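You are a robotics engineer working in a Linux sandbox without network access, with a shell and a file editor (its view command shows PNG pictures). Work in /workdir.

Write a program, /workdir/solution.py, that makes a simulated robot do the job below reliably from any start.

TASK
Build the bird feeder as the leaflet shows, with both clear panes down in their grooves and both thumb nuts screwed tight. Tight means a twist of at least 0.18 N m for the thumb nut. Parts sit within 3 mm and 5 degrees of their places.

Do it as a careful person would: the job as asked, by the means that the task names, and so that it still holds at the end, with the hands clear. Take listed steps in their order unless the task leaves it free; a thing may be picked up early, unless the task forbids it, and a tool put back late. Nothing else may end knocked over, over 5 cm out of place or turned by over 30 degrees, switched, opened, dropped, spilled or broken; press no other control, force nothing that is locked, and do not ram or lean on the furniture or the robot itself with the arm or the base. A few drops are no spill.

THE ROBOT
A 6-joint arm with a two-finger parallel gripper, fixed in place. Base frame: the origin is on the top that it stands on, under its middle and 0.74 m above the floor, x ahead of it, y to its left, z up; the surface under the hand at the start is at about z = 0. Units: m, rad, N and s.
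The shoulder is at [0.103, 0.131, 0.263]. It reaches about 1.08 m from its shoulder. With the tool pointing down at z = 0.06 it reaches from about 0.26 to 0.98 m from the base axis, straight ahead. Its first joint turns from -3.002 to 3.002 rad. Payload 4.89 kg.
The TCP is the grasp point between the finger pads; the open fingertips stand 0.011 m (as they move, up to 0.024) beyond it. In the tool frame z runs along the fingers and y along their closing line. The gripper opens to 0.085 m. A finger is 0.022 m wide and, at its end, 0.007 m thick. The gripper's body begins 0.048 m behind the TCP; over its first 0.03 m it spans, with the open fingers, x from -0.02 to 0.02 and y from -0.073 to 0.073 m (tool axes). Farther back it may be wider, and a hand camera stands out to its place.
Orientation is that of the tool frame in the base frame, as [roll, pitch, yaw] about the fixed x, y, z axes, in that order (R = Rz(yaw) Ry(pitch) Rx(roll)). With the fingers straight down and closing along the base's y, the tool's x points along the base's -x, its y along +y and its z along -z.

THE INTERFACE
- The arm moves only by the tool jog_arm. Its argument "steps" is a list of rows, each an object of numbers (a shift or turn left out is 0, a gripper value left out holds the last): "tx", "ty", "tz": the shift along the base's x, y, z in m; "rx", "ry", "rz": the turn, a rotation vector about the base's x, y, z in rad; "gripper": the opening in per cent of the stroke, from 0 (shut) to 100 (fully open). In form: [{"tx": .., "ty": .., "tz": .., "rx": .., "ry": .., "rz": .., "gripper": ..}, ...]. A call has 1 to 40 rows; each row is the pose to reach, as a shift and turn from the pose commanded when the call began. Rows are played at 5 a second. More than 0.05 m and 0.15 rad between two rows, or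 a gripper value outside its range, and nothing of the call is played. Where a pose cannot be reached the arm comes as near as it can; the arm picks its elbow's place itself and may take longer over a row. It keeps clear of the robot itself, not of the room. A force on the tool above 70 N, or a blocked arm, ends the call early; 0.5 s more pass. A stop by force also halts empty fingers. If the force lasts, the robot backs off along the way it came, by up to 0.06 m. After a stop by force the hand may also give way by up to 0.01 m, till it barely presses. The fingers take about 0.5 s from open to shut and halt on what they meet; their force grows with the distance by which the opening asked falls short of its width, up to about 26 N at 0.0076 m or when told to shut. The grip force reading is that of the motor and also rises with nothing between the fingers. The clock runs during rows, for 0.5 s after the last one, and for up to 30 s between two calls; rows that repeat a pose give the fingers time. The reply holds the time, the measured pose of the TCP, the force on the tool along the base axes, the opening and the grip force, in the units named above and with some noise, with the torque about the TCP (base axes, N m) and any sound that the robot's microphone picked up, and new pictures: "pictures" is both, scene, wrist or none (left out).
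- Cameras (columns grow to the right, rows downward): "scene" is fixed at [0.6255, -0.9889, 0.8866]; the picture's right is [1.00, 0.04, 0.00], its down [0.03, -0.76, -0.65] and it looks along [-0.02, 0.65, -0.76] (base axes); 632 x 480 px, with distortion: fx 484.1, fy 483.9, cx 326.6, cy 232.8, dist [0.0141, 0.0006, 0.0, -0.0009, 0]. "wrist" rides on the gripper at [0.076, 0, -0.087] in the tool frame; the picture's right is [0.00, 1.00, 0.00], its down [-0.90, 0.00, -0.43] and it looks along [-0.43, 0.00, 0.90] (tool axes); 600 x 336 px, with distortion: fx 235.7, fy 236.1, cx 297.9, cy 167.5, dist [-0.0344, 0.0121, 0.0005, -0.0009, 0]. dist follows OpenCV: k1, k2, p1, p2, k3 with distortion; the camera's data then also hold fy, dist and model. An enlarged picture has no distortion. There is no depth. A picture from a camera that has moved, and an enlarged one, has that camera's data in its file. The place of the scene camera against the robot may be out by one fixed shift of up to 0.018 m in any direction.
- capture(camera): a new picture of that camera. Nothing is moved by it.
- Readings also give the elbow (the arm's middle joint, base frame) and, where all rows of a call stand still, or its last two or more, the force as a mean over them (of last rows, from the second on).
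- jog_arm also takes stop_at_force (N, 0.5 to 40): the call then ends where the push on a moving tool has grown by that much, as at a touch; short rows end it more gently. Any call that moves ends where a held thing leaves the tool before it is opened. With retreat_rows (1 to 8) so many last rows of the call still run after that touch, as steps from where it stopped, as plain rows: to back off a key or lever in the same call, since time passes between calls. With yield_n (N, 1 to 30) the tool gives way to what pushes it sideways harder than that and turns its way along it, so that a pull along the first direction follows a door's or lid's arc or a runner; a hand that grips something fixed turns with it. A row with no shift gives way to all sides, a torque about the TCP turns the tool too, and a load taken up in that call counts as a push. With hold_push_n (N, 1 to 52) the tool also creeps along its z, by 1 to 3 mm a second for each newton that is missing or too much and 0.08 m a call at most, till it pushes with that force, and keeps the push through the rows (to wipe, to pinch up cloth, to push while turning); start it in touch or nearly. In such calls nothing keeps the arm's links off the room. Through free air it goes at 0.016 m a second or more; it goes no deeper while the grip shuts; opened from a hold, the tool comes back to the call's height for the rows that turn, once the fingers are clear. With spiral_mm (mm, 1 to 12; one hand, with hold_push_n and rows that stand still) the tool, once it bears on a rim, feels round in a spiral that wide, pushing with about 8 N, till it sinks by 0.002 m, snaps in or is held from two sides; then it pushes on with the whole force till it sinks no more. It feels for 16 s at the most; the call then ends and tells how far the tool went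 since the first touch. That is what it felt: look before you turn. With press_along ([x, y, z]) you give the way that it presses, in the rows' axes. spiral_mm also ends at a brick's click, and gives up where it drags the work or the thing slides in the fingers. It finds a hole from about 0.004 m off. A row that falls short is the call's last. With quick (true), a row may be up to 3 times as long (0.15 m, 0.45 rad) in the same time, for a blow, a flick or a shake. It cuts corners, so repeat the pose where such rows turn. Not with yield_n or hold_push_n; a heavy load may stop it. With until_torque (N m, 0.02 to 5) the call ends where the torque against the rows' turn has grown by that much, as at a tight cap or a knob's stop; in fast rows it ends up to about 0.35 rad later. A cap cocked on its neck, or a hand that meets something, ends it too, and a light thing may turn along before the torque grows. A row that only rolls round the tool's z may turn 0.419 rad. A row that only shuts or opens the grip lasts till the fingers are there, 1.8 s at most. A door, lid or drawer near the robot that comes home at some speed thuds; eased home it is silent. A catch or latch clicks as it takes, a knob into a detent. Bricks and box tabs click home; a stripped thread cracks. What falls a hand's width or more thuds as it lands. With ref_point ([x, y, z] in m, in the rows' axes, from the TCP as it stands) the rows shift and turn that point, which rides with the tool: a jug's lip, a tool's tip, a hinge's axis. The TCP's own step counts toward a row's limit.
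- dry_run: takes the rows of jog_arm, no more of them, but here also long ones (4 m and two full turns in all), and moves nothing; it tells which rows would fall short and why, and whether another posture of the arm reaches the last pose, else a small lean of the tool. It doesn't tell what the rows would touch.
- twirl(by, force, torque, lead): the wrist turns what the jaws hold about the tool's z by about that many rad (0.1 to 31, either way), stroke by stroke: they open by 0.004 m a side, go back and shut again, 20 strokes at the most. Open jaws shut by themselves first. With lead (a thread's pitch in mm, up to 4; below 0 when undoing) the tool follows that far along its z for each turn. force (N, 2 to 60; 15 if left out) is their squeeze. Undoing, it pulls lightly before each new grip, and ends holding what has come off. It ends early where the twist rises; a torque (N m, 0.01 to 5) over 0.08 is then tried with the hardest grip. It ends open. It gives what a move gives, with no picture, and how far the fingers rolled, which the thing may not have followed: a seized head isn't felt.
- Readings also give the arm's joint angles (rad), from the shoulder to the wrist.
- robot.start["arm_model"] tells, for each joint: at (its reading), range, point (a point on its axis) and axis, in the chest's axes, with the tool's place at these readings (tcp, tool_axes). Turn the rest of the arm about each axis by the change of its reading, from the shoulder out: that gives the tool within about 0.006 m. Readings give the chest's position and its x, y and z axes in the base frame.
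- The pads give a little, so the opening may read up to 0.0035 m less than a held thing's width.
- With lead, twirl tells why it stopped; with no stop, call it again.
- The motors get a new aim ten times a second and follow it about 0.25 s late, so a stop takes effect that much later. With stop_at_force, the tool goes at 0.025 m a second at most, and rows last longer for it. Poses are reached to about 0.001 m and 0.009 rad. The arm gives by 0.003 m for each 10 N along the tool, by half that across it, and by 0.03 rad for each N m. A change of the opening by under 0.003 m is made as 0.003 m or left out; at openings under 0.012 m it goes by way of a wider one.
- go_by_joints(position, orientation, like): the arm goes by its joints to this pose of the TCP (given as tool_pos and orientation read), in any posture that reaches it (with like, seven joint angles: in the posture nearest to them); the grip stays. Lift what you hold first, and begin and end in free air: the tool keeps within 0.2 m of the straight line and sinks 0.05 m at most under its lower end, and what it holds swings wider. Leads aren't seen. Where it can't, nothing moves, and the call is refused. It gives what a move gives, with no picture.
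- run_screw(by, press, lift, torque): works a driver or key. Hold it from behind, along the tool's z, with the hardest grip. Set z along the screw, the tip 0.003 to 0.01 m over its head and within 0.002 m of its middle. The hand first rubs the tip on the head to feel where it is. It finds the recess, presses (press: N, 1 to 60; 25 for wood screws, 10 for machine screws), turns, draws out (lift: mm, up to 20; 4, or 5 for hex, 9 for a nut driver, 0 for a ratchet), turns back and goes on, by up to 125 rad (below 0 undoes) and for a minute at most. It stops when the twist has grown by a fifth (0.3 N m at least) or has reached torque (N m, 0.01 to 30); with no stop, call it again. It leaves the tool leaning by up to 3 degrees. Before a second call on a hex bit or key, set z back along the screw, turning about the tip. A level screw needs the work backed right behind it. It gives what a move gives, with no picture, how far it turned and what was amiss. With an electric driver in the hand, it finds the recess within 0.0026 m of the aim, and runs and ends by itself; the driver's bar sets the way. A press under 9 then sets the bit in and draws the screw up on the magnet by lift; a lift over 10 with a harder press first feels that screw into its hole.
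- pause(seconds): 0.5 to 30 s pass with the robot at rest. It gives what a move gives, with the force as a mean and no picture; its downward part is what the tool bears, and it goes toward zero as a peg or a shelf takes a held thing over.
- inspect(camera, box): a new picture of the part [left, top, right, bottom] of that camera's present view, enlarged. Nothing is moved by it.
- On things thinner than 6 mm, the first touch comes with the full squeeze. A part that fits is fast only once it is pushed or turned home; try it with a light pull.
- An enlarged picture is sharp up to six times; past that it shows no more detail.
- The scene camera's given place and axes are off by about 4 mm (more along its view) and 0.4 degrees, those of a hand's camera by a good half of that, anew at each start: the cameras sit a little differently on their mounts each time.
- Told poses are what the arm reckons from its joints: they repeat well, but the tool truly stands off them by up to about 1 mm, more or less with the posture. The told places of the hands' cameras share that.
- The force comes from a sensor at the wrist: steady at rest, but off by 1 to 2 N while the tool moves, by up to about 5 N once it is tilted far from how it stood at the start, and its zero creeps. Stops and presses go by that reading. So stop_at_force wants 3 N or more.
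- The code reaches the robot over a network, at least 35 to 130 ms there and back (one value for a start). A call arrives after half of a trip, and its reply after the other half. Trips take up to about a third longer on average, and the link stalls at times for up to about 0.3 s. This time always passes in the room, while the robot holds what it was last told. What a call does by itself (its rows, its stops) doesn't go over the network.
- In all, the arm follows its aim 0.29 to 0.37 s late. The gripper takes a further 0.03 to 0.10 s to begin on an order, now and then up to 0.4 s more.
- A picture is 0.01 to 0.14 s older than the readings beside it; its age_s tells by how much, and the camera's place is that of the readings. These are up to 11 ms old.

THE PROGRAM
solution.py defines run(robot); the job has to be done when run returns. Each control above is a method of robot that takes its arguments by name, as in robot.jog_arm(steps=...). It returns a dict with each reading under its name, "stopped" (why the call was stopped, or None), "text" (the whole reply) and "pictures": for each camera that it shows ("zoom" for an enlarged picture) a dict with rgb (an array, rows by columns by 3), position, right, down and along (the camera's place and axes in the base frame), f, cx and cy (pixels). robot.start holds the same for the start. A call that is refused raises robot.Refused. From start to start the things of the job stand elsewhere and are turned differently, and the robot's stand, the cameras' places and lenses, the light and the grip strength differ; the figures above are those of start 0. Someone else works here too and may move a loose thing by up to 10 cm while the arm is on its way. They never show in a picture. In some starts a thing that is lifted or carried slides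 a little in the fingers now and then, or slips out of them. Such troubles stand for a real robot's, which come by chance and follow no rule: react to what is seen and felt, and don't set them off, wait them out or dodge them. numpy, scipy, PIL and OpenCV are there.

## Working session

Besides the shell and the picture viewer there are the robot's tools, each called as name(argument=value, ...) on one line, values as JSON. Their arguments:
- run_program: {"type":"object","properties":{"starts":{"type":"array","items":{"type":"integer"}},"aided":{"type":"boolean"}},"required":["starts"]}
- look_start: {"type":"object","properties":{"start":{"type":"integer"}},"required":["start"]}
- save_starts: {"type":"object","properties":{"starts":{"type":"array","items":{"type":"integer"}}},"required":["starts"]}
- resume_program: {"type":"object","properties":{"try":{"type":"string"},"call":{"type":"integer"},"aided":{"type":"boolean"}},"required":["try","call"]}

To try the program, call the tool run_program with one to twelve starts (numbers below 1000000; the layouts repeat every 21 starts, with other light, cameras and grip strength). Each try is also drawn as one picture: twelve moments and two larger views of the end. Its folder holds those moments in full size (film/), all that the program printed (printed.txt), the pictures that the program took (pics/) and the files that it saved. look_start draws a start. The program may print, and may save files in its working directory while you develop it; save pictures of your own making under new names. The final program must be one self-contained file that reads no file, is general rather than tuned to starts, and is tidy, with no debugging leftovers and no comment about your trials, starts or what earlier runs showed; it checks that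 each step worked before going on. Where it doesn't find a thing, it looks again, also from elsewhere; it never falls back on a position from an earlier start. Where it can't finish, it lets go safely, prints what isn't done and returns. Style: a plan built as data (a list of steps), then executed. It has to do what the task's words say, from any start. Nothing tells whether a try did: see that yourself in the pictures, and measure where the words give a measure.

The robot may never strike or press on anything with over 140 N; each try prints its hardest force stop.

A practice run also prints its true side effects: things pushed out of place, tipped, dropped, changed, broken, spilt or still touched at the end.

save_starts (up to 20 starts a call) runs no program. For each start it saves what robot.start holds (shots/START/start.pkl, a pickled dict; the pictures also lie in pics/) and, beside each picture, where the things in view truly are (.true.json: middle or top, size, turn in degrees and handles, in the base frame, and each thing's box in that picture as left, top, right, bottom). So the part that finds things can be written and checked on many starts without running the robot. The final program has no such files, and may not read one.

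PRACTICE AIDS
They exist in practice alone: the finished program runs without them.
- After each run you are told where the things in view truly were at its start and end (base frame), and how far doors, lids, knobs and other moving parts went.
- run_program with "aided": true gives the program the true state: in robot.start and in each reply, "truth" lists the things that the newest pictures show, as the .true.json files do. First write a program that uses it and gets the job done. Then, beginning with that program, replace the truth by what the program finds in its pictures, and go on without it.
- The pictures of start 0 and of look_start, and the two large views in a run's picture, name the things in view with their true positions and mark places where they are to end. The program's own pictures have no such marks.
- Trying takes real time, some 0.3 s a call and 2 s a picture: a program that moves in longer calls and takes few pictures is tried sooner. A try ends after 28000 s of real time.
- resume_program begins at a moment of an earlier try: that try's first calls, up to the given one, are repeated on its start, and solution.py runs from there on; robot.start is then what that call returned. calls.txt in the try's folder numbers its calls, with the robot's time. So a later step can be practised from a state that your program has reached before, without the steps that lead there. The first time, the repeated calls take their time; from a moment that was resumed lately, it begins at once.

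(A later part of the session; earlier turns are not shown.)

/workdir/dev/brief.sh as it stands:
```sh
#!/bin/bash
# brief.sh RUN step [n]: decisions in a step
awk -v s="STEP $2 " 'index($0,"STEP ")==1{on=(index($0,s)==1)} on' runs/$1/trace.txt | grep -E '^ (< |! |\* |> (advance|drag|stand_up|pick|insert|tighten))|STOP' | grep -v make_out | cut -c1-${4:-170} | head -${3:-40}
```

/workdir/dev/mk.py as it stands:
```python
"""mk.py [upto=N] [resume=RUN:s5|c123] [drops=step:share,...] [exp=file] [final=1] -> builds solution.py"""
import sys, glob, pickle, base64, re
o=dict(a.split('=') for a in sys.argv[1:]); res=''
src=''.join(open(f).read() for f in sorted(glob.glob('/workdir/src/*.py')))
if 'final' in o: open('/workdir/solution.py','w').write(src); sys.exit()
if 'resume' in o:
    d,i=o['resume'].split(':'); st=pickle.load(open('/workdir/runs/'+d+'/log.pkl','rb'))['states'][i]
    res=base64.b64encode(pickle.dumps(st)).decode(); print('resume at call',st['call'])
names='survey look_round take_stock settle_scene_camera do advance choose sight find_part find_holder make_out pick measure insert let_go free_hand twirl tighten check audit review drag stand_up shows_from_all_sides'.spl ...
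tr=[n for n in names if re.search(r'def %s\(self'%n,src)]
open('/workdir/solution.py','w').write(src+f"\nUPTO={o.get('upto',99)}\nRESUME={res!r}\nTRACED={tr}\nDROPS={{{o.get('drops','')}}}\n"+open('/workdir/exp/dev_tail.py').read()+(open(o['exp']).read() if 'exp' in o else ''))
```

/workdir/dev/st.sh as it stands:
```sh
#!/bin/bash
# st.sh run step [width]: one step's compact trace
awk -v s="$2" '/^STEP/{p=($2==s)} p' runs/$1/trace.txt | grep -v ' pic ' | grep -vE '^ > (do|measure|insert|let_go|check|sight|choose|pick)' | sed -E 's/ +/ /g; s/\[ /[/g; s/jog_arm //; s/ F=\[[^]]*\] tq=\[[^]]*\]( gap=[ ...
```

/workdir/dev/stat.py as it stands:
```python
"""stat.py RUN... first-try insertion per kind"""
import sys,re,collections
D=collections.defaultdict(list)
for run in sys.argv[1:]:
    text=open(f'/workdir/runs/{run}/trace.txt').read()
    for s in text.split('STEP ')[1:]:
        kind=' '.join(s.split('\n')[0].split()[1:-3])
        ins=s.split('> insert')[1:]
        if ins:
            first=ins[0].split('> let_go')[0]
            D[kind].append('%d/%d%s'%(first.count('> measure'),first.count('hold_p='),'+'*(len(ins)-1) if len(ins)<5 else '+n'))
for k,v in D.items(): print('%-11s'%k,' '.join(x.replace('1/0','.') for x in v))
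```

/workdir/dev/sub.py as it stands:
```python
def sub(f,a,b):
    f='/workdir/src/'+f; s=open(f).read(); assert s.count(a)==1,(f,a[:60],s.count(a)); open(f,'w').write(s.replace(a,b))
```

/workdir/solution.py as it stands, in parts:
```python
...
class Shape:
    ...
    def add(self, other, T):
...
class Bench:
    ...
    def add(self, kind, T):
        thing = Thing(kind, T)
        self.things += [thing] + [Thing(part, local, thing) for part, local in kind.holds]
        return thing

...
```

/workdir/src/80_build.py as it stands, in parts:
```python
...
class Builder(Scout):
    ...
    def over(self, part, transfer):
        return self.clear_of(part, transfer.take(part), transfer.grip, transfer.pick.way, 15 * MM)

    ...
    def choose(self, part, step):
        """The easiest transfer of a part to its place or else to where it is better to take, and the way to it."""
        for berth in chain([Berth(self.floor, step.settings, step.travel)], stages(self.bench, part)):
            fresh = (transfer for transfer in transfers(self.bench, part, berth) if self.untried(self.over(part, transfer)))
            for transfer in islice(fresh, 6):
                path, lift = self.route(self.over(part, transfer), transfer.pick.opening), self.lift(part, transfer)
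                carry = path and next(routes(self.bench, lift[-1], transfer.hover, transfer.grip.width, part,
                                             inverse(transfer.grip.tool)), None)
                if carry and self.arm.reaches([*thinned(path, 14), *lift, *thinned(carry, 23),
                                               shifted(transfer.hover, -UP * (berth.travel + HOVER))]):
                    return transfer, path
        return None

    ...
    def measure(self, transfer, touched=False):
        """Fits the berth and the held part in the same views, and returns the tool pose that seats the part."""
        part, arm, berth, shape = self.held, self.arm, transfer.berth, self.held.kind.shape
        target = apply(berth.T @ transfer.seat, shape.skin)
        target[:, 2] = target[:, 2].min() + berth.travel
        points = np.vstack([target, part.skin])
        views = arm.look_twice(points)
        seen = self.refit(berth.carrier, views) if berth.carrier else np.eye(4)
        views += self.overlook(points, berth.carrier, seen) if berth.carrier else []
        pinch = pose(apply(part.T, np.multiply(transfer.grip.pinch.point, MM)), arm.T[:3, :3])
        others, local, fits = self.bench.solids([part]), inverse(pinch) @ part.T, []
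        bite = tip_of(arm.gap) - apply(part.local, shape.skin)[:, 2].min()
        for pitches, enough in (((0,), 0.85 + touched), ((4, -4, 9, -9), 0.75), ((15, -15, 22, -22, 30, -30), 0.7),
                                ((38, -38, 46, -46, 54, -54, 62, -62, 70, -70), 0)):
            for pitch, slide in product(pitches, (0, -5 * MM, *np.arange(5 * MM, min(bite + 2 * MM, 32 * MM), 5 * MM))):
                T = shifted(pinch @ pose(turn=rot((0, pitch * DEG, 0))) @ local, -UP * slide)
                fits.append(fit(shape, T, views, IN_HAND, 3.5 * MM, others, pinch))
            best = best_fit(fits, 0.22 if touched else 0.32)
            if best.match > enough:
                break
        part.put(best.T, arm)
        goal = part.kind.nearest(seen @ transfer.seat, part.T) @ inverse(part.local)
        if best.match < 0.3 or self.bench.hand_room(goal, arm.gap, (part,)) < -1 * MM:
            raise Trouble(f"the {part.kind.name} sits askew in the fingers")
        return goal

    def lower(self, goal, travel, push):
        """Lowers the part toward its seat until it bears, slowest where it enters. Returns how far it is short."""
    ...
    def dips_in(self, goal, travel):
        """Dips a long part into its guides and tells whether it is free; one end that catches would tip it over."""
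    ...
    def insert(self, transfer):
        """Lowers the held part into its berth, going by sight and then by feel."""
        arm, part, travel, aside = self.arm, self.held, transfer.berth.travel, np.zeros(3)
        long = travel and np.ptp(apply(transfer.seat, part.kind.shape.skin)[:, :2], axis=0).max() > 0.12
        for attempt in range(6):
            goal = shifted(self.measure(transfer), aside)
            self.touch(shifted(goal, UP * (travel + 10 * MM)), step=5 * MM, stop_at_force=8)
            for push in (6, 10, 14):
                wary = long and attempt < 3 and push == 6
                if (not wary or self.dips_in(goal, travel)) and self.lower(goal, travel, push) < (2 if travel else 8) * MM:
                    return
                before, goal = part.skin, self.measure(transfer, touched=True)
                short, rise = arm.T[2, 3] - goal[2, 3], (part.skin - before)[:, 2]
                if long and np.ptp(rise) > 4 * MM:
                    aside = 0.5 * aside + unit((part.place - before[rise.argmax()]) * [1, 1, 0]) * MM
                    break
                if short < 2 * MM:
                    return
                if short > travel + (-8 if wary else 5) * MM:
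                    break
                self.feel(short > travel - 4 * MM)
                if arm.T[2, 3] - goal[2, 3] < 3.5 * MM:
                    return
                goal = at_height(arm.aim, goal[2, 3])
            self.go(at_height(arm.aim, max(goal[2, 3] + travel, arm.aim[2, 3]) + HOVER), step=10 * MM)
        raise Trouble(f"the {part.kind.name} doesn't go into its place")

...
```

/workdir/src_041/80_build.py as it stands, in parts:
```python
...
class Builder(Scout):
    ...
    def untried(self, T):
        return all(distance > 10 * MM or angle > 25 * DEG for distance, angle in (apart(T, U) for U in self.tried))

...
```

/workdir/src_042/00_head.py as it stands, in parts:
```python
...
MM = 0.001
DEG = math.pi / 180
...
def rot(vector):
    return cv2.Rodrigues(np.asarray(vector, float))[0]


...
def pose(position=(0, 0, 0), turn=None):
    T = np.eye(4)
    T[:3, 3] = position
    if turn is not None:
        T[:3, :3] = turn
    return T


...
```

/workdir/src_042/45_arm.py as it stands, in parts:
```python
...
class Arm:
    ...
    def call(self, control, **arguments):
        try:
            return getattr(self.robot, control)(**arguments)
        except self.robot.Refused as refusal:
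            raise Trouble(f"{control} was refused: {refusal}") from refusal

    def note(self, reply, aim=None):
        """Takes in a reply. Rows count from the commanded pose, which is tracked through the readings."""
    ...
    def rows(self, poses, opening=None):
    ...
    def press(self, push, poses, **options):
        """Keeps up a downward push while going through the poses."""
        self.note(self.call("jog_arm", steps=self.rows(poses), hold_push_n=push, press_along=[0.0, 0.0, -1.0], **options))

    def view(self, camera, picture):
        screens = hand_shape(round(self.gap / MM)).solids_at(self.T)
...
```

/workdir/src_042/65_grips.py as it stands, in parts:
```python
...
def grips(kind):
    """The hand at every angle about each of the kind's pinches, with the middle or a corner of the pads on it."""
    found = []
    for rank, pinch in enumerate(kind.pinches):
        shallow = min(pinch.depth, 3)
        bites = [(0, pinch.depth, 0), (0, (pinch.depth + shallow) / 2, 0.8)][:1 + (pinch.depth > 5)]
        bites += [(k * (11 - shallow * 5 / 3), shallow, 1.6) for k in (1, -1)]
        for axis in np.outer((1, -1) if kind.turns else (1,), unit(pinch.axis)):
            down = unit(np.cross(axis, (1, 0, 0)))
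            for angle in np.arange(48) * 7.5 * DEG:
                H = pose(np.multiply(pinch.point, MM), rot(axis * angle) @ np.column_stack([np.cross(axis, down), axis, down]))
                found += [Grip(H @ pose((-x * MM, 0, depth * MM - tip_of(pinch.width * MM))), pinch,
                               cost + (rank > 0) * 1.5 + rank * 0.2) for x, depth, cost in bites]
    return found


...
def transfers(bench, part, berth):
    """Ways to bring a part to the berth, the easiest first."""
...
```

```bash
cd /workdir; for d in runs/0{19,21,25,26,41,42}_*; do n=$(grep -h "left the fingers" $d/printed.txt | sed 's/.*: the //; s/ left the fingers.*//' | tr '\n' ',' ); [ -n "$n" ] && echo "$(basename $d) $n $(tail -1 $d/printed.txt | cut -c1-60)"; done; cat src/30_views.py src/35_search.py
```

```text
019_start1 thumb nut, left [] t=1062
019_start13 pane, left [13, 14, 15, 16, 17] t=918
019_start19 pane, left [] t=1387
019_start5 seed wedge,pane, left [] t=1098
021_start24 water dish,pane, left [12, 13, 14, 15, 16, 17] t=1928
021_start33 thumb nut, left [] t=1054
021_start34 gable, left [13, 14, 15, 16, 17] t=1118
025_start47 roof,thumb nut, left [] t=1118
025_start53 thumb nut, left [5] t=2079
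026_start28 water dish,suet roll, left [] t=1225
026_start42 suet roll,pane, left [] t=1260
026_start53 pane, left [] t=1155
026_start60 suet roll,suet roll, left [] t=1135
041_start78 suet roll, left [] t=1168
041_start85 suet roll, left [] t=1239
041_start86 suet peg, left [] t=1245
041_start97 suet roll, left [] t=1686
042_start88 seed wedge, left [] t=1297
042_start90 water dish, left [] t=1213
042_start96 pane,pane,roof, left [] t=1519
042_start97 suet roll,roof, left [] t=1236


# ---------------------------------------------------------------- pictures

# Hue and its spread in degrees, then the least and the most depth of colour.
COLOURS = {"brown": (47, 8, 0.28, 0.9), "wood": (62, 11, 0.13, 0.65), "red": (14, 14, 0.65, 9),
           "blue": (-138, 22, 0.25, 9), "green": (132, 25, 0.2, 9), "brass": (75, 14, 0.7, 9),
           "glass": (-175, 35, 0.07, 0.25)}
TONES = np.array([[0.3, 1, 0], [0.5, -1, 1], [0.2, 0, -1]], np.float32)     # brightness and two colour differences


def ramp(values, none, full):
    return np.clip((values - none) / (full - none), 0, 1)


def told_place(picture):
    left, _, right = np.linalg.svd(np.column_stack([picture[name] for name in ("right", "down", "along")]))
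    return pose(picture["position"], left @ right)


class Mount:
    """How a camera sits on what carries it: as told, and the correction that has been found for that."""

    def __init__(self, told):
        self.told, self.twist = told, np.zeros(6)


class View:
    """A picture with its camera. `screens` are the solids of the robot that block its sight."""

    def __init__(self, picture, mount, carrier, screens):
        self.told, self.mount, self.screens = carrier @ mount.told, mount, screens
        self.focal = np.array([picture["f"], picture.get("fy", picture["f"])], float)
        self.middle = np.array([picture["cx"], picture["cy"]], float) - 0.5
        self.dist = np.array(picture.get("dist", np.zeros(5)), float)
        self.rgb = np.ascontiguousarray(picture["rgb"])
        self.size = np.array(self.rgb.shape[1::-1])
        self.maps, self.news = {}, 1.0

    @property
    def camera(self):
        return twisted(self.told, self.mount.twist)

    @property
    def eye(self):
        return self.camera[:3, 3]

    def project(self, points):
        """Pixels of the points, and whether they lie in the picture."""
        local = apply(inverse(self.camera), points)
        depth = np.maximum(local[..., 2], 0.005)
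        x, y = local[..., 0] / depth, local[..., 1] / depth
        if self.dist.any():
            k1, k2, p1, p2, k3 = self.dist
            r = np.minimum(x * x + y * y, 4)
            gain = 1 + r * (k1 + r * (k2 + r * k3))
            x, y = x * gain + 2 * p1 * x * y + p2 * (r + 2 * x * x), y * gain + 2 * p2 * x * y + p1 * (r + 2 * y * y)
        pixels = np.stack([x, y], -1) * self.focal + self.middle
        return pixels, (local[..., 2] > 0.02) & np.all((pixels > 1) & (pixels < self.size - 2), -1)

    def on_level(self, pixels, height):
        """Where the rays through the pixels meet a level plane."""
        plain = (np.reshape(pixels, (-1, 1, 2)) - self.middle) / self.focal
        plain = cv2.undistortPoints(plain, np.eye(3), self.dist).reshape(-1, 2)
        rays = np.column_stack([plain, np.ones(len(plain))]) @ self.camera[:3, :3].T
        return self.eye + rays * (height - self.eye[2]) / np.minimum(rays[:, 2:], -1e-3)

    def sees(self, points, solids=()):
        seen = self.project(points)[1]
        seen[seen] = ~hidden(self.eye, points[seen], self.screens, grow=1.5 * MM)
        seen[seen] = ~hidden(self.eye, points[seen], solids)
        return seen

    def blurred(self, blur):
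        if blur not in self.maps:
            self.maps[blur] = cv2.GaussianBlur(self.rgb.astype(np.float32), (0, 0), blur) + 14
        return self.maps[blur]

    def tones(self):
        """The picture as log brightness and two log colour ratios, which shade and exposure hardly change."""
        return np.log(self.blurred(0.8)) @ TONES

    def share(self, colour):
        """How much each pixel is of that colour, judged against the grey of the table."""
        if "hue" not in self.maps:
            tones = self.tones()
            some = tones[::3, ::3].reshape(-1, 3)
            some = some[some[:, 0] > min(math.log(60), np.median(some[:, 0]))]
            grey = np.array([np.median(some[:, 0]), 0, 0])
            for within in (0.3, 0.15, 0.08):
                near = some[np.linalg.norm(some[:, 1:] - grey[1:], axis=1) < within]
                grey = np.median(near, 0) if len(near) > 200 else grey
            light, red, yellow = np.moveaxis(tones - grey.astype(np.float32), -1, 0)
            self.maps.update(light=light, hue=np.arctan2(yellow, red) / DEG, depth=np.hypot(red, yellow))
        if colour not in self.maps:
            if colour == "black":
                share = ramp(self.maps["light"], -0.4, -0.75) * ramp(self.maps["depth"], 0.3, 0.15)
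            else:
                hue, spread, least, most = COLOURS[colour]
                share = ramp(abs(wrap(self.maps["hue"] - hue, 360)), spread * 1.7, spread)
                share *= ramp(self.maps["depth"], least / 2, least) * ramp(self.maps["depth"], most * 1.4, most)
            self.maps[colour] = share.astype(np.float32)
        return self.maps[colour]

    def beside(self, things, colour):
        """This view with the edges of known things left out, and that colour counting for little on them."""
        view, share, news = copy.copy(self), self.share(colour).copy(), np.ones(self.size[::-1], np.float32)
        solids = np.concatenate([thing.solids for thing in things])
        for thing in things:
            points, along = outline(thing.kind.shape.edges, thing.T, self.eye)
            seen = self.sees(points, solids)
            if seen.any():
                ends = points[seen, None] + along[seen, None] * np.array([[-2 * MM], [2 * MM]])
                cv2.polylines(news, np.rint(self.project(ends)[0]).astype(np.int32), False, 0.0, 4)
                if thing.kind.shape.colour == colour:
                    hull = cv2.convexHull(np.rint(self.project(thing.skin)[0]).astype(np.int32))
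                    share = np.minimum(share, cv2.fillConvexPoly(np.ones_like(share), hull, 0.5))
        view.maps, view.news = {"hue": None, colour: share}, news
        return view

    def edginess(self, spread):
        """For eight directions, how clear an edge runs that way within `spread` pixels."""
        if ("edges", spread) not in self.maps:
            tones = self.tones()
            across, down = (cv2.Sobel(tones, cv2.CV_32F, *way, scale=1 / 8) for way in ((1, 0), (0, 1)))
            xx, xy, yy = (np.sum(a * b, -1) for a, b in ((across, across), (across, down), (down, down)))
            strength, twice = self.news * (xx + yy) / (xx + yy + 0.04 ** 2), np.arctan2(2 * xy, xx - yy)
            disc = cv2.getStructuringElement(cv2.MORPH_ELLIPSE, (2 * spread + 1,) * 2)
            maps = [strength * np.maximum(-np.cos(twice - k * math.pi / 4), 0) ** 2 for k in range(8)]
            maps = np.array([cv2.GaussianBlur(cv2.dilate(m, disc), (0, 0), 0.5 + spread / 2) for m in maps])
            self.maps["edges", spread] = (maps - 0.5 * np.roll(maps, 4, 0)).astype(np.float16)
        return self.maps["edges", spread]

    def cells(self, points):
        """Row and column of each point, held within the picture."""
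        pixels = np.clip(np.rint(self.project(points)[0]), 0, self.size - 1).astype(int)
        return pixels[..., 1], pixels[..., 0]

    def directions(self, points, along):
        """Which of the eight directions each edge takes in the picture."""
        tangent = self.project(points + along * 1e-4)[0] - self.project(points)[0]
        return np.rint(np.arctan2(tangent[..., 1], tangent[..., 0]) * 8 / math.pi).astype(int) % 8

    def pixels_for(self, length, place):
        """About how many pixels a length takes at that place, as a power of two."""
        return int(2 ** np.clip(round(math.log2(length * self.focal[0] / math.dist(place, self.eye))), 0, 4))

    def edge_offsets(self, points, along, reach):
        """Looks for an edge across each point, up to `reach` m to either side.

        Returns its offset (m), how clear it is, how squarely it is seen, the direction in space that the offset
        measures, and the pixels to a metre.
        """
        pixels = self.project(points)[0]
        slope = np.stack([(self.project(points + step * 1e-5)[0] - pixels) / 1e-5 for step in np.eye(3)], -1)
        tangent = np.einsum("nij,nj->ni", slope, along)
        length = np.linalg.norm(tangent, axis=1)
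        tangent = unit(tangent)
        normal = tangent[:, ::-1] * [1, -1]
        measure = np.einsum("ni,nij->nj", normal, slope)
        scale = np.linalg.norm(measure, axis=1)
        span = np.maximum(reach * scale, 2.0)[:, None]
        stride = 0.5 if np.median(span) < 8 else 1.0
        count = int(min(np.percentile(span, 80), 60) / stride) + 3
        steps = np.arange(-count, count + 1) * stride
        picture, profile = self.blurred(0.8 if stride < 1 else 1.3), 0
        for aside in (-2, 0, 2):
            at = ((pixels + tangent * aside)[:, None] + normal[:, None] * steps[:, None]).astype(np.float32)
            profile = profile + cv2.remap(picture, at, None, cv2.INTER_LINEAR, borderMode=cv2.BORDER_REPLICATE)
        rises = (profile[:, 2:] - profile[:, :-2]) / (2 * stride)
        change = np.linalg.norm(rises / profile.mean(1, keepdims=True) @ TONES, axis=-1)
        contrast = np.linalg.norm(rises[:, 1:-1] / profile[:, 2:-2] @ TONES, axis=-1)
        before, here, after = change[:, :-2], change[:, 1:-1], change[:, 2:]
        steps, strength = steps[2:-2], contrast ** 2 / (contrast ** 2 + 0.03 ** 2)
        worth = strength * np.exp(-(steps / span) ** 2) * ((here >= before) & (here > after) & (abs(steps) <= span))
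        best = np.arange(len(points)), worth.argmax(1)
        bend = np.minimum(before[best] + after[best] - 2 * here[best], -1e-6)
        offset = steps[best[1]] + stride * np.clip((before[best] - after[best]) / (2 * bend), -0.5, 0.5)
        clear = ramp(strength[best], 0.1, 0.7) * (worth[best] > 0.03)
        return offset / scale, clear, np.minimum(length / scale * 1.5, 1), measure / scale[:, None], scale


@dataclass
class Fit:
    T: np.ndarray
    match: float            # share of the edges in sight that were found where the pose puts them
    count: int              # edge points in sight
    colour: float = 0.0     # how much more of the thing's colour lies on it than around it

    @property
    def score(self):
        return self.match + self.colour


def fit(shape, T, views, freedom, reach=4 * MM, others=NO_SOLIDS, frame=None, mount=None, play=np.zeros(6)):
    """Moves a shape from the pose T onto the edges in the views.

    `freedom` is its leeway in the axes of `frame` (its own if left out); `others` are solids that may hide it.
    With `mount`, that camera's seat is fitted too, with the leeway `play`. Shading makes round flanks look a little
    wider or narrower than they are, so each view gets a free swell for them.
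    """
    frame = T if frame is None else frame
    local, seat = inverse(frame) @ T, mount.twist if mount else None
    spread = np.maximum(np.concatenate([freedom, play, np.full(len(views), 0.5 * MM)]), 1e-8)
    state, sight = np.zeros(len(spread)), [None] * len(views)
    for turn, reach in enumerate([reach] * 2 + [max(reach * 0.7 ** k, 0.8 * MM) for k in range(1, 9)]):
        rows = []
        for i, view in enumerate(views):
            if turn % 4 == 0:
                solids = np.concatenate([shape.solids_at(T), others])
                sight[i] = thinned(shape.edges[view.sees(outline(shape.edges, T, view.eye)[0], solids)], 2500)
            if len(sight[i]):
                points, along = outline(sight[i], T, view.eye)
                offset, clear, facing, measure, scale = view.edge_offsets(points, along, reach)
                moves = [sign * part @ F[:3, :3] for sign, F in ((1, T @ inverse(local)), (-1, view.camera))
                         for part in (measure, np.cross(points - F[:3, 3], measure))]
                outward = unit(points - apply(T, sight[i][:, :3])) * (sight[i][:, 6:] != 0)
                moves.append(np.outer(np.sum(outward * measure, 1), np.arange(len(views)) == i))
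                rows.append(np.column_stack([offset, clear, facing, 0.08 * MM + 0.4 / scale, *moves]))
        if not rows:
            return Fit(T, 0.0, 0)
        rows = np.vstack(rows)
        (offset, clear, facing, noise), moves = rows[:, :4].T, rows[:, 4:] * spread
        change = np.zeros(len(spread))
        for _ in range(4):
            miss = (offset - moves @ change) / (noise + reach / 4)
            trust = clear * facing / (1 + miss ** 2) ** 2 / (3 * noise) ** 2
            change = np.linalg.solve(moves.T * trust @ moves + np.eye(len(spread)),
                                     moves.T @ (trust * offset) - state / spread)
        state[:12] += (change * spread)[:12]
        T = twisted(frame, state[:6]) @ local
        if mount:
            mount.twist = seat + state[6:12]
    found = clear * ramp(abs(offset - moves @ change) / noise, 3, 1.5)
    return Fit(T, float(np.average(found, weights=facing + 1e-9)), len(rows))


# ---------------------------------------------------------------- finding things

ON_TABLE = leeway(10, 10, 0, 0, 0, 5)
ANYHOW = leeway(5, 5, 5, 8, 8, 8)


def sure(found):
    """Whether a fit shows the thing: by edges and colour together, or by many edges alone."""
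    return found.count > 70 and (found.match > 0.42 and found.score > 1.1
                                 or found.match > 0.5 + 4 / math.sqrt(found.count))


def plain(found):
    """Whether a fit leaves no need to look farther."""
    return sure(found) and found.match > 0.58


def surround(skin):
    """Points on the table just outside a thing."""
    ways = np.array([heading(a) for a in np.arange(24) * 15 * DEG])
    corners = skin[np.argmax(skin @ ways.T, 0)] * [1, 1, 0] + ways * 7 * MM
    return np.vstack([corners + (np.roll(corners, 1, 0) - corners) * k for k in (0, 0.33, 0.67)])


def likeness(shape, T, views, others, offsets=np.zeros((1, 3)), slack=2 * MM):
    """How well the shape's edges and its colours agree with the views, at T moved by each of the offsets."""
    solids = np.concatenate([shape.solids_at(T), others])
    around = surround(apply(T, shape.skin))
    total, weights = np.zeros((2, len(offsets))), 0.0
    for view in views:
        points, along = outline(thinned(shape.edges, 160), T, view.eye)
        seen = view.sees(points, solids)
        if seen.sum() < 12:
            continue
        points, along = points[seen], along[seen]
        edges = view.edginess(view.pixels_for(slack, points.mean(0)))
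        edges = edges[(view.directions(points, along), *view.cells(points + offsets[:, None]))].mean(1, dtype=float)
        colours = []
        for colour, paint in shape.paint.items():
            inside, outside = apply(T, thinned(paint, 40)), around[view.sees(around, solids)]
            inside = inside[view.sees(inside, others)]
            if len(inside) > 4 and (colour != "glass" or len(shape.paint) == 1):
                shares = [view.share(colour)[view.cells(p + offsets[:, None])].sum(1) / max(len(p), 1)
                          for p in (inside, outside)]
                colours.append(shares[0] - shares[1])
        weight = seen.mean() * min(view.focal[0] / math.dist(points.mean(0), view.eye), 1000)
        total += weight * np.array([edges, np.mean(colours, 0) if colours else edges])
        weights += weight
    return total / max(weights, 1e-9)


def spots(shape, views, others, centre, radius, most):
    """Places near the centre where the views show the shape's colour."""
    size = np.ptp(shape.skin[:, :2], axis=0).min()
    step = float(np.clip(size / 5, 5 * MM, 15 * MM))
    grid = square(radius + size, step) + [*centre[:2], shape.paint[shape.colour][:, 2].mean()]
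    points = grid.reshape(-1, 3)
    shown, looks = np.zeros(len(points)), np.zeros(len(points))
    for view in views:
        seen = view.project(points)[1]
        share = view.share(shape.colour)[view.cells(points)] * seen
        tinted = share > 0.2
        behind = view.eye + (points[tinted] - view.eye) * view.eye[2] / (view.eye[2] - points[0, 2])
        seen[tinted] = view.sees(behind, others)
        weight = seen / np.linalg.norm(points - view.eye, axis=1) ** 2
        shown, looks = shown + share * weight, looks + weight
    shown = (shown / np.maximum(looks, 1e-9)).reshape(grid.shape[:2])
    shown = ndimage.gaussian_filter(shown, size / 4 / step) - 0.7 * ndimage.gaussian_filter(shown, size / step)
    within = np.linalg.norm(grid[..., :2] - centre[:2], axis=-1) < radius + size / 2
    peaks = np.argwhere((shown == ndimage.maximum_filter(shown, 5)) & (shown > 0.05) & within)
    return [grid[i, j] * [1, 1, 0] for i, j in sorted(peaks, key=lambda p: -shown[tuple(p)])[:most]]


def match_near(shape, yaws, views, others, place, radius):
    """The best fit of the shape, upright on the table and turned by one of the yaws, around a place."""
    around = place + square(radius + shape.radius / 2, radius + shape.radius / 2).reshape(-1, 3) + UP * 0.01
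    views = sorted((view for view in views if view.sees(around, others).any()),
                   key=lambda view: math.dist(view.eye, place) + (not view.sees(around[4:5], others)[0]))[:4]
    step, pitch = max(2.5 * MM, radius / 7), yaws[1] - yaws[0] if len(yaws) > 1 else 0.0
    while True:
        offsets, trials = square(radius, step).reshape(-1, 3), []
        for yaw in yaws:
            score = likeness(shape, flat(*place, yaw), views, others, offsets, step * 0.7).sum(0)
            trials.append((score.max(), place + offsets[score.argmax()], yaw))
        _, place, yaw = max(trials, key=lambda trial: trial[0])
        if step < 4.5 * MM:
            break
        radius, step, yaws = 3.5 * step, step / 3, np.unique(yaw + pitch * np.linspace(-1, 1, 5))
    found = fit(shape, flat(*place, yaw), views, ON_TABLE, max(1.5 * step, 4 * MM), others)
    found.colour = likeness(shape, found.T, views, others)[1, 0]
    return found


def search(shape, turns, views, others, centre, radius, most=6):
    """Fits of the shape upright on the table within the radius of the centre, the best first."""
    size = np.linalg.norm(shape.skin[:, :2], axis=1).max()
    yaws = np.arange(0, 2 * math.pi / turns, max(7 * MM / size, 5 * DEG)) if turns else [0.0]
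    fits = [match_near(shape, yaws, views, others, place, max(0.55 * size, 12 * MM))
            for place in spots(shape, views, others, centre, radius, most)]
    return sorted(fits, key=lambda found: -found.score)


class Tumble:
    """Searches for a part that may lie any way on the table or on other things."""
    random = np.random.default_rng(0)

    def __init__(self, kind, views, things):
        self.kind, self.shape = kind, kind.shape
        # It lies on top of all things, or under the eaves, or on the bare table close beside something.
        self.top, self.ground = Relief(things), Relief([thing for thing in things if thing.skin[:, 2].min() < 0.06])
        self.ground.heights = ndimage.minimum_filter(self.ground.heights, 3)
        self.views = [view.beside(things, kind.shape.colour) for view in views]

    def dropped(self, places, turns):
        """Poses with the part's middle over the places, set down on the nearest of the levels."""
        poses = np.tile(np.eye(4), (len(places), 1, 1))
        poses[:, :3, :3], poses[:, :3, 3] = turns, places - turns @ self.shape.middle
        skin = thinned(self.shape.skin, 90) @ turns.swapaxes(1, 2) + poses[:, None, :3, 3]
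        rises = np.array([self.top.sunk(skin), self.ground.sunk(skin), -skin[..., 2].min(1)])
        poses[:, 2, 3] += np.choose(abs(rises).argmin(0), rises)
        return poses

    def scores(self, poses, slack):
        edges, paint = thinned(self.shape.edges, 48), thinned(self.shape.paint[self.shape.colour], 16)
        inside = paint @ poses[:, :3, :3].swapaxes(1, 2) + poses[:, None, :3, 3]
        total, looks = np.zeros(len(poses)), np.zeros(len(poses))
        for view in self.views:
            points, along = outline(edges, poses, view.eye)
            seen = view.project(inside)[1].mean(1)
            maps = view.edginess(view.pixels_for(slack, np.median(poses[:, :3, 3], 0)))
            score = maps[(view.directions(points, along), *view.cells(points))].mean(1, dtype=float)
            total += seen ** 4 * (score + 0.4 * view.share(self.shape.colour)[view.cells(inside)].mean(1))
            looks += seen ** 4
        return total / np.maximum(looks, 2)

    def scatter(self, centre, radius, count):
        """Random poses, most of them where the views show the part's colour."""
        places = (square(radius, max(radius / 90, 4 * MM)) + centre * [1, 1, 0]).reshape(-1, 3)
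        places = np.vstack([places + np.outer(level.under(places) + 8 * MM, UP) for level in (self.top, self.ground)])
        places = places[places[:, 2] < 0.2]
        seen = np.array([view.project(places)[1] for view in self.views])
        shown = np.array([view.share(self.shape.colour)[view.cells(places)] for view in self.views])
        chance = ((seen * shown).sum(0) / np.maximum(seen.sum(0), 2)) ** 3
        chance += 0.02 * np.exp(-np.sum((places - centre)[:, :2] ** 2, 1) / 0.1 ** 2)
        places = self.random.choice(places, count, p=chance / chance.sum())
        places += self.random.normal(0, self.shape.radius / 3, (count, 3))
        rests = self.random.choice(np.array(self.kind.rests)[:, :3, :3], count)
        tilts = self.random.normal(0, 1, (count, 3)) * self.random.choice([0, 0, 0.15, 0.6], (count, 1))
        yaws = np.outer(self.random.uniform(0, 2 * math.pi, count), UP)
        return self.dropped(places, (Rotation.from_rotvec(tilts) * Rotation.from_rotvec(yaws)).as_matrix() @ rests)

    def climb(self, poses, slack, tries):
        """Each pose moved to the best of some random ones around it, the best first."""
        poses = np.repeat(poses, tries, 0)
        moved = (np.arange(len(poses)) % tries > 0)[:, None]
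        shifts, turns = self.random.normal(0, slack, (2, len(poses), 3)) * moved
        turns[:, :2] *= self.random.random((len(poses), 1)) < 0.5
        turns = Rotation.from_rotvec(turns * 1.3 / self.shape.radius).as_matrix() @ poses[:, :3, :3]
        poses = self.dropped(poses[:, :3, :3] @ self.shape.middle + poses[:, :3, 3] + shifts, turns)
        scores = np.concatenate([self.scores(part, slack) for part in np.array_split(poses, len(poses) // 3000 + 1)])
        best = scores.reshape(-1, tries).argmax(1) + np.arange(0, len(poses), tries)
        return poses[best[np.argsort(-scores[best])]]

    def candidates(self, centre, radius, most=6):
        """The likeliest poses that differ from one another."""
        slack = min(self.shape.radius / 4, 9 * MM)
        poses = self.climb(self.scatter(centre, radius, 24000), slack, 1)
        for count, share in ((600, 1), (400, 1), (300, 0.7), (200, 0.5), (120, 0.35), (80, 0.25), (60, 0.2)):
            poses = self.climb(poses[:count], max(slack * share, 1.2 * MM), 12)
        chosen = []
        for T in poses:
            gaps = (apart(self.kind.nearest(T, U), U) for U in chosen)
            if len(chosen) < most and all(distance > 5 * MM or angle > 8 * DEG for distance, angle in gaps):
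                chosen.append(T)
        return chosen
```

```bash
cd /workdir && awk 'length>120{print FILENAME":"FNR": "length}' src/*.py; python3 dev/mk.py final=1; (python3 -m pyflakes solution.py; python3 -m pycodestyle --max-line-length=120 solution.py) 2>&1 | head; python3 - <<'EOF'
import ast,re,collections
src=open('/workdir/solution.py').read(); t=ast.parse(src)
words=collections.Counter(re.findall(r'[A-Za-z_]\w*',src))
defs=set()
for n in ast.walk(t):
    if isinstance(n,(ast.FunctionDef,ast.ClassDef)): defs.add(n.name)
    if isinstance(n,ast.Name) and isinstance(n.ctx,ast.Store): defs.add(n.id)
    if isinstance(n,ast.Attribute) and isinstance(n.ctx,ast.Store): defs.add(n.attr)
    if isinstance(n,ast.alias): defs.add(n.name)
print('once:',[d for d in defs if words[d]<2])
for f in ast.walk(t):
    if isinstance(f,ast.FunctionDef):
        loads={n.id for n in ast.walk(f) if isinstance(n,ast.Name) and isinstance(n.ctx,ast.Load)}
        stores={n.id for n in ast.walk(f) if isinstance(n,ast.Name) and isinstance(n.ctx,ast.Store)}|{a.arg for a in f.args.args}
        u=stores-loads-{'_','self'}
        if u: print(f.name,u)
print(len(src.splitlines()))
EOF
```

```text
src/45_arm.py:70: 122
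src/65_grips.py:32: 127
src/80_build.py:45: 124
src/80_build.py:181: 123
python3.13: No module named pyflakes
python3.13: No module named pycodestyle
once: ['run', '__bool__', 'numpy']
2290
```

```bash
cd /workdir && python3 dev/stat.py $(ls -d runs/042_* | xargs -n1 basename) 2>&1 | tail -30; bash dev/brief.sh 042_start92 11 60 170 | grep -v "fit\[" | head -50
```

```text
seed wedge  . . . . . . . . . . . .
perch       . . . . . . . . . . . . . . . . . . . . . . . .
water dish  . . . . . . . . . . . . . . . . . . . . . .
suet peg    2/1 . . . . 2/1 . . . . . 2/1 . . . . . 2/1 2/1 . . .
suet roll   . . . . . . . . . . . . . . . . . . . . . .
gable       . . . . . . . . . . . . . . . . . . . . . .
pane        . . . . . . . . . . . 3/0 . . . . . . . . . .
roof        . . . . . 2/1 . . . . .
washer      . 2/1 . 2/1 . 2/1 . . . 6/4 2/1 . . . . . . . . . . 2/1
thumb nut   . . . . . . . . . . . . . . . . . . . . . .
 > advance pane pane c276
 < choose cost 1.5 pinch (0, 0, 66) lean 15 open 19 berth feeder floor
 > pick pane  
 > insert  
   #295 jog_arm n=24 stop_a=6 d=[ -0.   0. -82.] t=517 at [ 555.7 -289.5  110.4] F=[ 0.4 -0.5  1.4] tq=[0.03, 0.06, 0.02] gap=2.8 g=22 STOP stopped in row 24 (touch)
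 < check  [-0.  -0.6  0.4] [-0.32, 0.04, -0.15]
```

```bash
cd /workdir && bash dev/st.sh 042_start90 15 175 | grep -v "fit\[" | head -90; grep -n "no clear way" -B14 -A8 runs/042_start92/trace.txt | grep -v "fit\[" | cut -c1-170
```

```text
STEP 15 washer call 405
 > advance washer washer c405
 < choose cost 0.0 pinch (0, 0, 6.5) lean 0 open 38 berth feeder floor
 #408 n=13 d=[31.4 -350.4 8.8] at [598.2 -688.3 209.8] gap=37.6 g=0 
 #409 n=34 stop_a=10 d=[0. 0. -161.6] at [598.3 -687.9 48.2] gap=37.6 g=0 
 sure? 0.98+1.00 at [598.2 -687.9 0.4]
 #413 n=2 d=[-0. 0.2 0.4] at [598.3 -687.9 48.3] gap=37.6 g=0 
 #414 n=7 stop_a=6 d=[0. 0. -22.5] at [598.4 -687.9 26.1] gap=37.6 g=0 
 #415 n=2 d=[0. 0. 0.] at [598.5 -687.9 26.4] F=[0.1 -0.6 1.4] gap=18.4 g=29 
 #417 n=38 d=[-140.9 362.2 173. ] at [457.2 -325.9 199. ] F=[-0.3 -0.8 0. ] gap=18.8 g=28 
 #418 n=8 d=[-9.5 60.1 22.7] at [447.9 -265.5 222.1] F=[-0.8 -0.2 0.6] gap=18.8 g=29 
 #422 n=6 stop_a=8 d=[-0.4 0.7 -20.9] at [447.9 -265.5 201.4] F=[-0.2 0.2 1.3] gap=18.4 g=29 
 #423 n=20 stop_a=6 d=[-0.1 0.1 -32.6] at [447.8 -265.2 172.2] F=[-0.6 0. 2. ] gap=21.6 g=29 STOP row 19 (touch)
 #424 n=8 stop_a=6 d=[-0.3 0.3 -3.7] at [447.5 -265.3 172.3] F=[-0.7 -0.1 1.6] gap=21.6 g=29 STOP row 7 (touch)
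 #428 n=14 hold_p=10 d=[0. 0. 0.] at [447.5 -265.6 172.3] F=[0.4 1. 10.5] gap=21.6 g=29 
 #429 n=7 stop_a=10 d=[0. 0. -5.] at [447.5 -265.7 172.4] F=[-0.4 -0.3 1.3] gap=21.6 g=29 STOP row 7 (touch)
 #430 n=10 stop_a=10 d=[0. 0.1 -5.1] at [447.6 -265.7 172.3] F=[-0.6 0. 1.6] gap=21.6 g=29 STOP row 8 (touch)
 #434 n=14 hold_p=10 d=[0. 0. 0.] at [448. -266. 172.2] F=[-2.9 -1.3 11.3] gap=21.6 g=29 
 #435 n=7 stop_a=14 d=[0. 0. -5.] at [447.9 -266.1 172.3] F=[-0.6 -0.8 2.2] gap=21.6 g=29 STOP row 7 (touch)
 #436 n=10 stop_a=14 d=[0.1 0.1 -5.1] at [448. -266.1 172.3] F=[-0.6 -0.4 1.8] gap=21.6 g=28 STOP row 10 (touch)
 #440 n=14 hold_p=10 d=[0. 0. 0.] at [448.3 -266.4 172. ] F=[-1.7 1.9 8. ] gap=21.6 g=29 
 #441 n=6 d=[0. 0. 44.5] at [448.1 -265.6 212.8] F=[-0.5 0. -0.2] gap=21.6 g=29 
 #445 n=4 stop_a=8 d=[0. 0.7 -14.9] at [447.8 -265.8 197.9] F=[-0.1 -0.7 0.7] gap=21.6 g=29 
 #446 n=20 stop_a=6 d=[0.1 0.2 -31.9] at [448.4 -265. 172.3] F=[-0.6 -0.1 1.3] gap=21.6 g=29 STOP row 17 (touch)
 #447 n=10 stop_a=6 d=[-0.2 -0.3 -5. ] at [448.3 -264.8 172.3] F=[-0.9 0.2 1.2] gap=21.6 g=29 STOP row 7 (touch)
 #451 n=14 hold_p=10 d=[0. 0. 0.] at [448.4 -265.7 172.1] F=[-2.1 1.9 11.1] gap=21.6 g=29 
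 #452 n=2 d=[0. 0. 0.] at [448.3 -265.7 172.2] gap=38.4 g=0 
 #453 n=4 d=[0. 0. 32.7] at [447.7 -265.6 201.3] gap=38.4 g=0 
 > review 
 < check [0.4 -0.4 0.5] [0.19, -0.05, 0.0]
761- > choose pane pane 
762- < choose cost 2.7 pinch (0, 0, 66) lean 15 open 19 berth feeder floor
763-   #303 jog_arm n=13  d=[-295.9  153.    56.6] t=525 at [ 260.1 -136.6  208.8] F=[ 1.2 -1.3  0.3] tq=[0.17, 0.14, 0.04] gap=18.8 g=0 
764-   #304 jog_arm n=19 stop_a=10 d=[ -0.1   0.1 -86.2] t=530 at [ 260.  -136.2  123.7] F=[ 0.4 -0.5  0.5] tq=[0.03, 0.04, 0.04] gap=18.8 g=0 
765- > sight pane 
766-   #305 pic 121 wrist 
767-   #306 pic 122 wrist zoom
768-   sure? 0.89+0.86 at [ 328.5 -106.6    0. ]
770-   #307 pic 123 scene 
771- > pick pane  
772-   #308 jog_arm n=2  d=[-0.7 -0.4  0. ] t=532 at [ 258.9 -137.1  123.7] F=[ 0.2 -0.1 -0.1] tq=[-0.01, 0.02, 0.03] gap=18.8 g=0 
773-   #309 jog_arm n=11 stop_a=6 d=[  0.    0.  -37.6] t=535 at [ 258.9 -137.    85.6] F=[ 0.3 -0.9  0.1] tq=[0.08, 0.02, 0.03] gap=18.8 g=0 
774-   #310 jog_arm n=2  d=[0. 0. 0.] t=536 at [ 259.  -136.9   85.7] F=[ 0.2 -0.9 -0.1] tq=[0.09, 0.0, 0.03] gap=2.8 g=22 
775: ! advance: no clear way for the arm
776- > advance pane pane c310
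777- > free_hand  
778-   #311 jog_arm n=19 stop_a=6 d=[  0.    0.  -85.9] t=538 at [ 259.  -137.1   85.7] F=[ 0.3 -0.9 -0.3] tq=[0.1, 0.02, 0.03] gap=2.8 g=21 STOP stopped in row 2 (touch)
779-   #312 jog_arm n=2  d=[0. 0. 0.] t=539 at [ 259.  -137.    85.6] F=[ 0.2 -1.  -0.5] tq=[0.13, 0.01, 0.03] gap=14.8 g=0 
780- > advance pane pane c312
781- > find_part pane 
782-   #314 jog_arm n=11  d=[-23.5  17.9 144.8] t=542 at [ 235.8 -119.   230.5] F=[ 0.1 -0.3  0.4] tq=[0.05, 0.01, -0.02] gap=84.8 g=0 
783-   #315 pic 124 wrist 
```

```bash
cd /workdir && ls runs/019_start2; tail -5 runs/019_start2/printed.txt; tail -3 runs/019_start2/calls.txt; tail -5 runs/019_start2/trace.txt | cut -c1-200; grep -h "(cpu" runs/0{25,26,29,41,42}_*/trace.txt | tr -d '(cpus) ' | sort -n | tail -20 | tr '\n' ' '; cat exp/dev_tail.py | head -70
```

```text
calls.txt
film.png
printed.txt
solution.py
trace.txt
26 29.8 s capture
27 59.9 s capture
28 60.0 s inspect
   (cpu 38 s)
   #27 pic 11 scene 
   #28 pic 12 scene zoom
 > settle_scene_camera  
   fit[settle_scene_camera] group m=0.84 n=13619 moved [ 0.  0. -0.] [-0.0, 0.0, 0.0]
38 38 38 38 39 39 39 39 39 39 39 39 39 40 40 40 40 40 41 47 

# ======================================================================== development only
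import pickle, time, sys, traceback, base64
np.set_printoptions(precision=1, suppress=True, linewidth=200)
LOG, TRACE, CALLS, STATES = [], open('trace.txt', 'w'), [0], {}
KINDS = {k.name: k for k in list(globals().values()) if isinstance(k, Kind)}
def say(*a):
    print(*a, file=TRACE); TRACE.flush()
def brief(T):
    return '%s %s' % (T[:3, 3] * 1000, np.round(rotvec(T[:3, :3]) / DEG, 2).tolist())
SKIP = ('time', 'tool_pos', 'orientation', 'contact_force', 'wrist_torque', 'finger_gap', 'gripper_force', 'joint angles', 'elbow', 'chest position', 'chest axes', 'mean force')
class Rec:
    def __init__(self, robot): self.robot, self.start, self.b, self.tag, self.Refused, self.cpu, self.t = robot, robot.start, None, '', robot.Refused, time.process_time(), 0
    def __getattr__(self, name):
        def call(**kw):
            CALLS[0] += 1
            if time.process_time() - self.cpu > 8: say('   (cpu %.0f s)' % (time.process_time() - self.cpu))
            r = getattr(self.robot, name)(**kw)
            for c, p in (r.get('pictures') or {}).items():
                p = dict(p); rgb = p.pop('rgb'); p['png'] = cv2.imencode('.webp', np.ascontiguousarray(rgb), [cv2.IMWRITE_WEBP_QUALITY, 97])[1]
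                LOG.append(dict(tag=self.tag, call=CALLS[0], cam=kw.get('camera'), zoom=c == 'zoom', pic=p, T=self.b.arm.T, gap=self.b.arm.gap, truth=r.get('truth'), world=world(self.b), lost=[(t.kind.name, t.T) for t in self.b.bench.lost], twist=self.b.arm.mounts['wrist'].twist))
                say('   #%d pic %d %s %s' % (CALLS[0], len(LOG) - 1, kw.get('camera'), 'zoom' * (c == 'zoom')))
            if name == 'dry_run' and r.get('would fall short'): say('   #%d dry %s' % (CALLS[0], r['text'].replace('\n', ' ')[:200]))
            if 'tool_pos' in r and name != 'dry_run':
                opts = {k: v for k, v in kw.items() if k != 'steps'}; self.t = r['time']
                last = kw['steps'][-1] if 'steps' in kw else {}
                text = [x for x in r['text'].split('\n') if x.split(':')[0] not in SKIP and not x.startswith('joints allow')]
                text = ' | '.join(text).replace(": the force on the tool changed by as much as was asked; the commanded pose now lies on the row's line, as far along as the tool got", ' (touch)')
                say('   #%d %s n=%d %s d=%s t=%.0f at %s F=%s tq=%s gap=%.1f g=%.0f %s%s' % (CALLS[0], name, len(kw.get('steps', [])), ','.join('%s=%s' % (k[:6], v) for k, v in opts.items() if k != 'press_along'), np.array([last.get(k, 0) for k in ('tx', 'ty', 'tz')]) * 1000, r['time'], np.array(r['tool_pos']) * 1000, np.array(r['contact_force']), np.round(r['wrist_torque'], 2).tolist(), r['finger_gap'] * 1000, r['gripper_force'], 'STOP ' if r['stopped'] else '', text[:500]))
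            self.cpu = time.process_time()
            return r
        return call
def world(b, th=None):
    th = th or b.bench.things
    return [(t.kind.name, t.local.copy(), -2 if t.carrier is b.arm else th.index(t.carrier) if t.carrier else -1) for t in th]
def keep(b, key):
    th, a = b.bench.things + b.bench.lost, b.arm
    last = dict(tool_pos=a.T[:3, 3], orientation=Rotation.from_matrix(a.T[:3, :3]).as_euler('xyz'), finger_gap=a.gap, stopped=None, contact_force=a.force)
    STATES[key] = dict(call=CALLS[0], world=world(b, th), lost=len(b.bench.lost), aim=a.aim, last=last, pics=PICS, mounts={k: (m.told, m.twist.copy()) for k, m in a.mounts.items()}, table=b.bench.table, walls=b.bench.walls, hold=b.hold,
                       done={PLAN.index(s): th.index(b.parts[s]) for s in b.done}, parts={PLAN.index(s): th.index(p) for s, p in b.parts.items() if p in th}, tight=[th.index(p) for p in b.tight if p in th])
def restore(b, state):
    th = [Thing(KINDS[n], T) for n, T, c in state['world']]
    for t, (n, T, c) in zip(th, state['world']):
        t.carrier = b.arm if c == -2 else None if c == -1 else th[c]
    n = len(th) - state['lost']
    b.bench.things, b.bench.lost, b.bench.pedestal, b.hold = th[:n], th[n:], th[0], state['hold']
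    b.bench.chart_table()
    if 'walls' in state: b.bench.table, b.bench.walls = state['table'], state['walls']
    b.done, b.tight = {PLAN[s] for s in state['done']}, {th[p] for p in state['tight']}
    b.parts = {PLAN[s]: th[p] for s, p in state.get('parts', state['done']).items()}
    for k, (told, twist) in state['mounts'].items():
        b.arm.mounts[k].told, b.arm.mounts[k].twist = told, twist
    b.arm.overview.told = b.arm.mounts['scene'].told
    b.arm.aim, b.arm.moves = state['aim'], 8
class Upto(Exception): pass
def traced(cls, name):
    f = getattr(cls, name)
    def g(self, *a, **k):
        if name == 'do' and PLAN.index(a[0]) >= UPTO: raise Upto
        if name == 'do' and a[0] is not getattr(self, 'last_step', None): self.last_step = a[0]; say('STEP', PLAN.index(a[0]), a[0].kind.name, 'call', CALLS[0], 't=%.0f' % self.arm.robot.t); keep(self, 's%d' % PLAN.index(a[0]))
        if name == 'advance': keep(self, 'c%d' % CALLS[0])
        if name != 'do': say(' > %s %s' % (name, ' '.join(getattr(getattr(x, 'kind', x), 'name', '') for x in a)), 'c%d' % CALLS[0] if name == 'advance' else '')
        old, self.arm.robot.tag = self.arm.robot.tag, name
        try:
            r = f(self, *a, **k)
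        except Trouble as e:
            if not getattr(e, 'said', 0): say(' ! %s: %s' % (name, e)); e.said = 1
            raise
        finally:
```

```bash
cd /workdir && cat > /tmp/e.py <<'EOF'
exec(open('/workdir/dev/sub.py').read())
sub('45_arm.py','''        self.note(self.call("jog_arm", steps=self.rows(poses), hold_push_n=push, press_along=[0.0, 0.0, -1.0], **options))
''','''        self.note(self.call("jog_arm", steps=self.rows(poses), hold_push_n=push, press_along=[0.0, 0.0, -1.0],
                            **options))
''')
sub('65_grips.py','''            for angle in np.arange(48) * 7.5 * DEG:
                H = pose(np.multiply(pinch.point, MM), rot(axis * angle) @ np.column_stack([np.cross(axis, down), axis, down]))
''','''            axes = np.column_stack([np.cross(axis, down), axis, down])
            for angle in np.arange(48) * 7.5 * DEG:
                H = pose(np.multiply(pinch.point, MM), rot(axis * angle) @ axes)
''')
sub('80_build.py','''            fresh = (transfer for transfer in transfers(self.bench, part, berth) if self.untried(self.over(part, transfer)))
''','''            fresh = filter(lambda transfer: self.untried(self.over(part, transfer)), transfers(self.bench, part, berth))
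''')
sub('80_build.py','''        for pitches, enough in (((0,), 0.85 + touched), ((4, -4, 9, -9), 0.75), ((15, -15, 22, -22, 30, -30), 0.7),
                                ((38, -38, 46, -46, 54, -54, 62, -62, 70, -70), 0)):
            for pitch, slide in product(pitches, (0, -5 * MM, *np.arange(5 * MM, min(bite + 2 * MM, 32 * MM), 5 * MM))):
''','''        slides = (0, -5 * MM, *np.arange(5 * MM, min(bite + 2 * MM, 32 * MM), 5 * MM))
        for pitches, enough in (((0,), 0.85 + touched), ((4, -4, 9, -9), 0.75), ((15, -15, 22, -22, 30, -30), 0.7),
                                ((38, -38, 46, -46, 54, -54, 62, -62, 70, -70), 0)):
            for pitch, slide in product(pitches, slides):
''')
sub('80_build.py','''        arm, part, travel, aside = self.arm, self.held, transfer.berth.travel, np.zeros(3)
''','''        arm, part, travel, aside = self.arm, self.held, transfer.berth.travel, np.zeros(3)
''')
sub('80_build.py','''                wary = long and attempt < 3 and push == 6
                if (not wary or self.dips_in(goal, travel)) and self.lower(goal, travel, push) < (2 if travel else 8) * MM:
''','''                wary = long and attempt < 3 and push == 6
                free = not wary or self.dips_in(goal, travel)
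                if free and self.lower(goal, travel, push) < (2 if travel else 8) * MM:
''')
EOF
python3 /tmp/e.py; awk 'length>120{print FILENAME":"FNR": "length}' src/*.py; python3 dev/mk.py; rm -rf src_044; cp -r src src_044; python3 -c "
print([ (s, s%21) for s in range(1008,1030)])"
```

```text
[(1008, 0), (1009, 1), (1010, 2), (1011, 3), (1012, 4), (1013, 5), (1014, 6), (1015, 7), (1016, 8), (1017, 9), (1018, 10), (1019, 11), (1020, 12), (1021, 13), (1022, 14), (1023, 15), (1024, 16), (1025, 17), (1026, 18), (1027, 19), (1028, 20), (1029, 0)]
```

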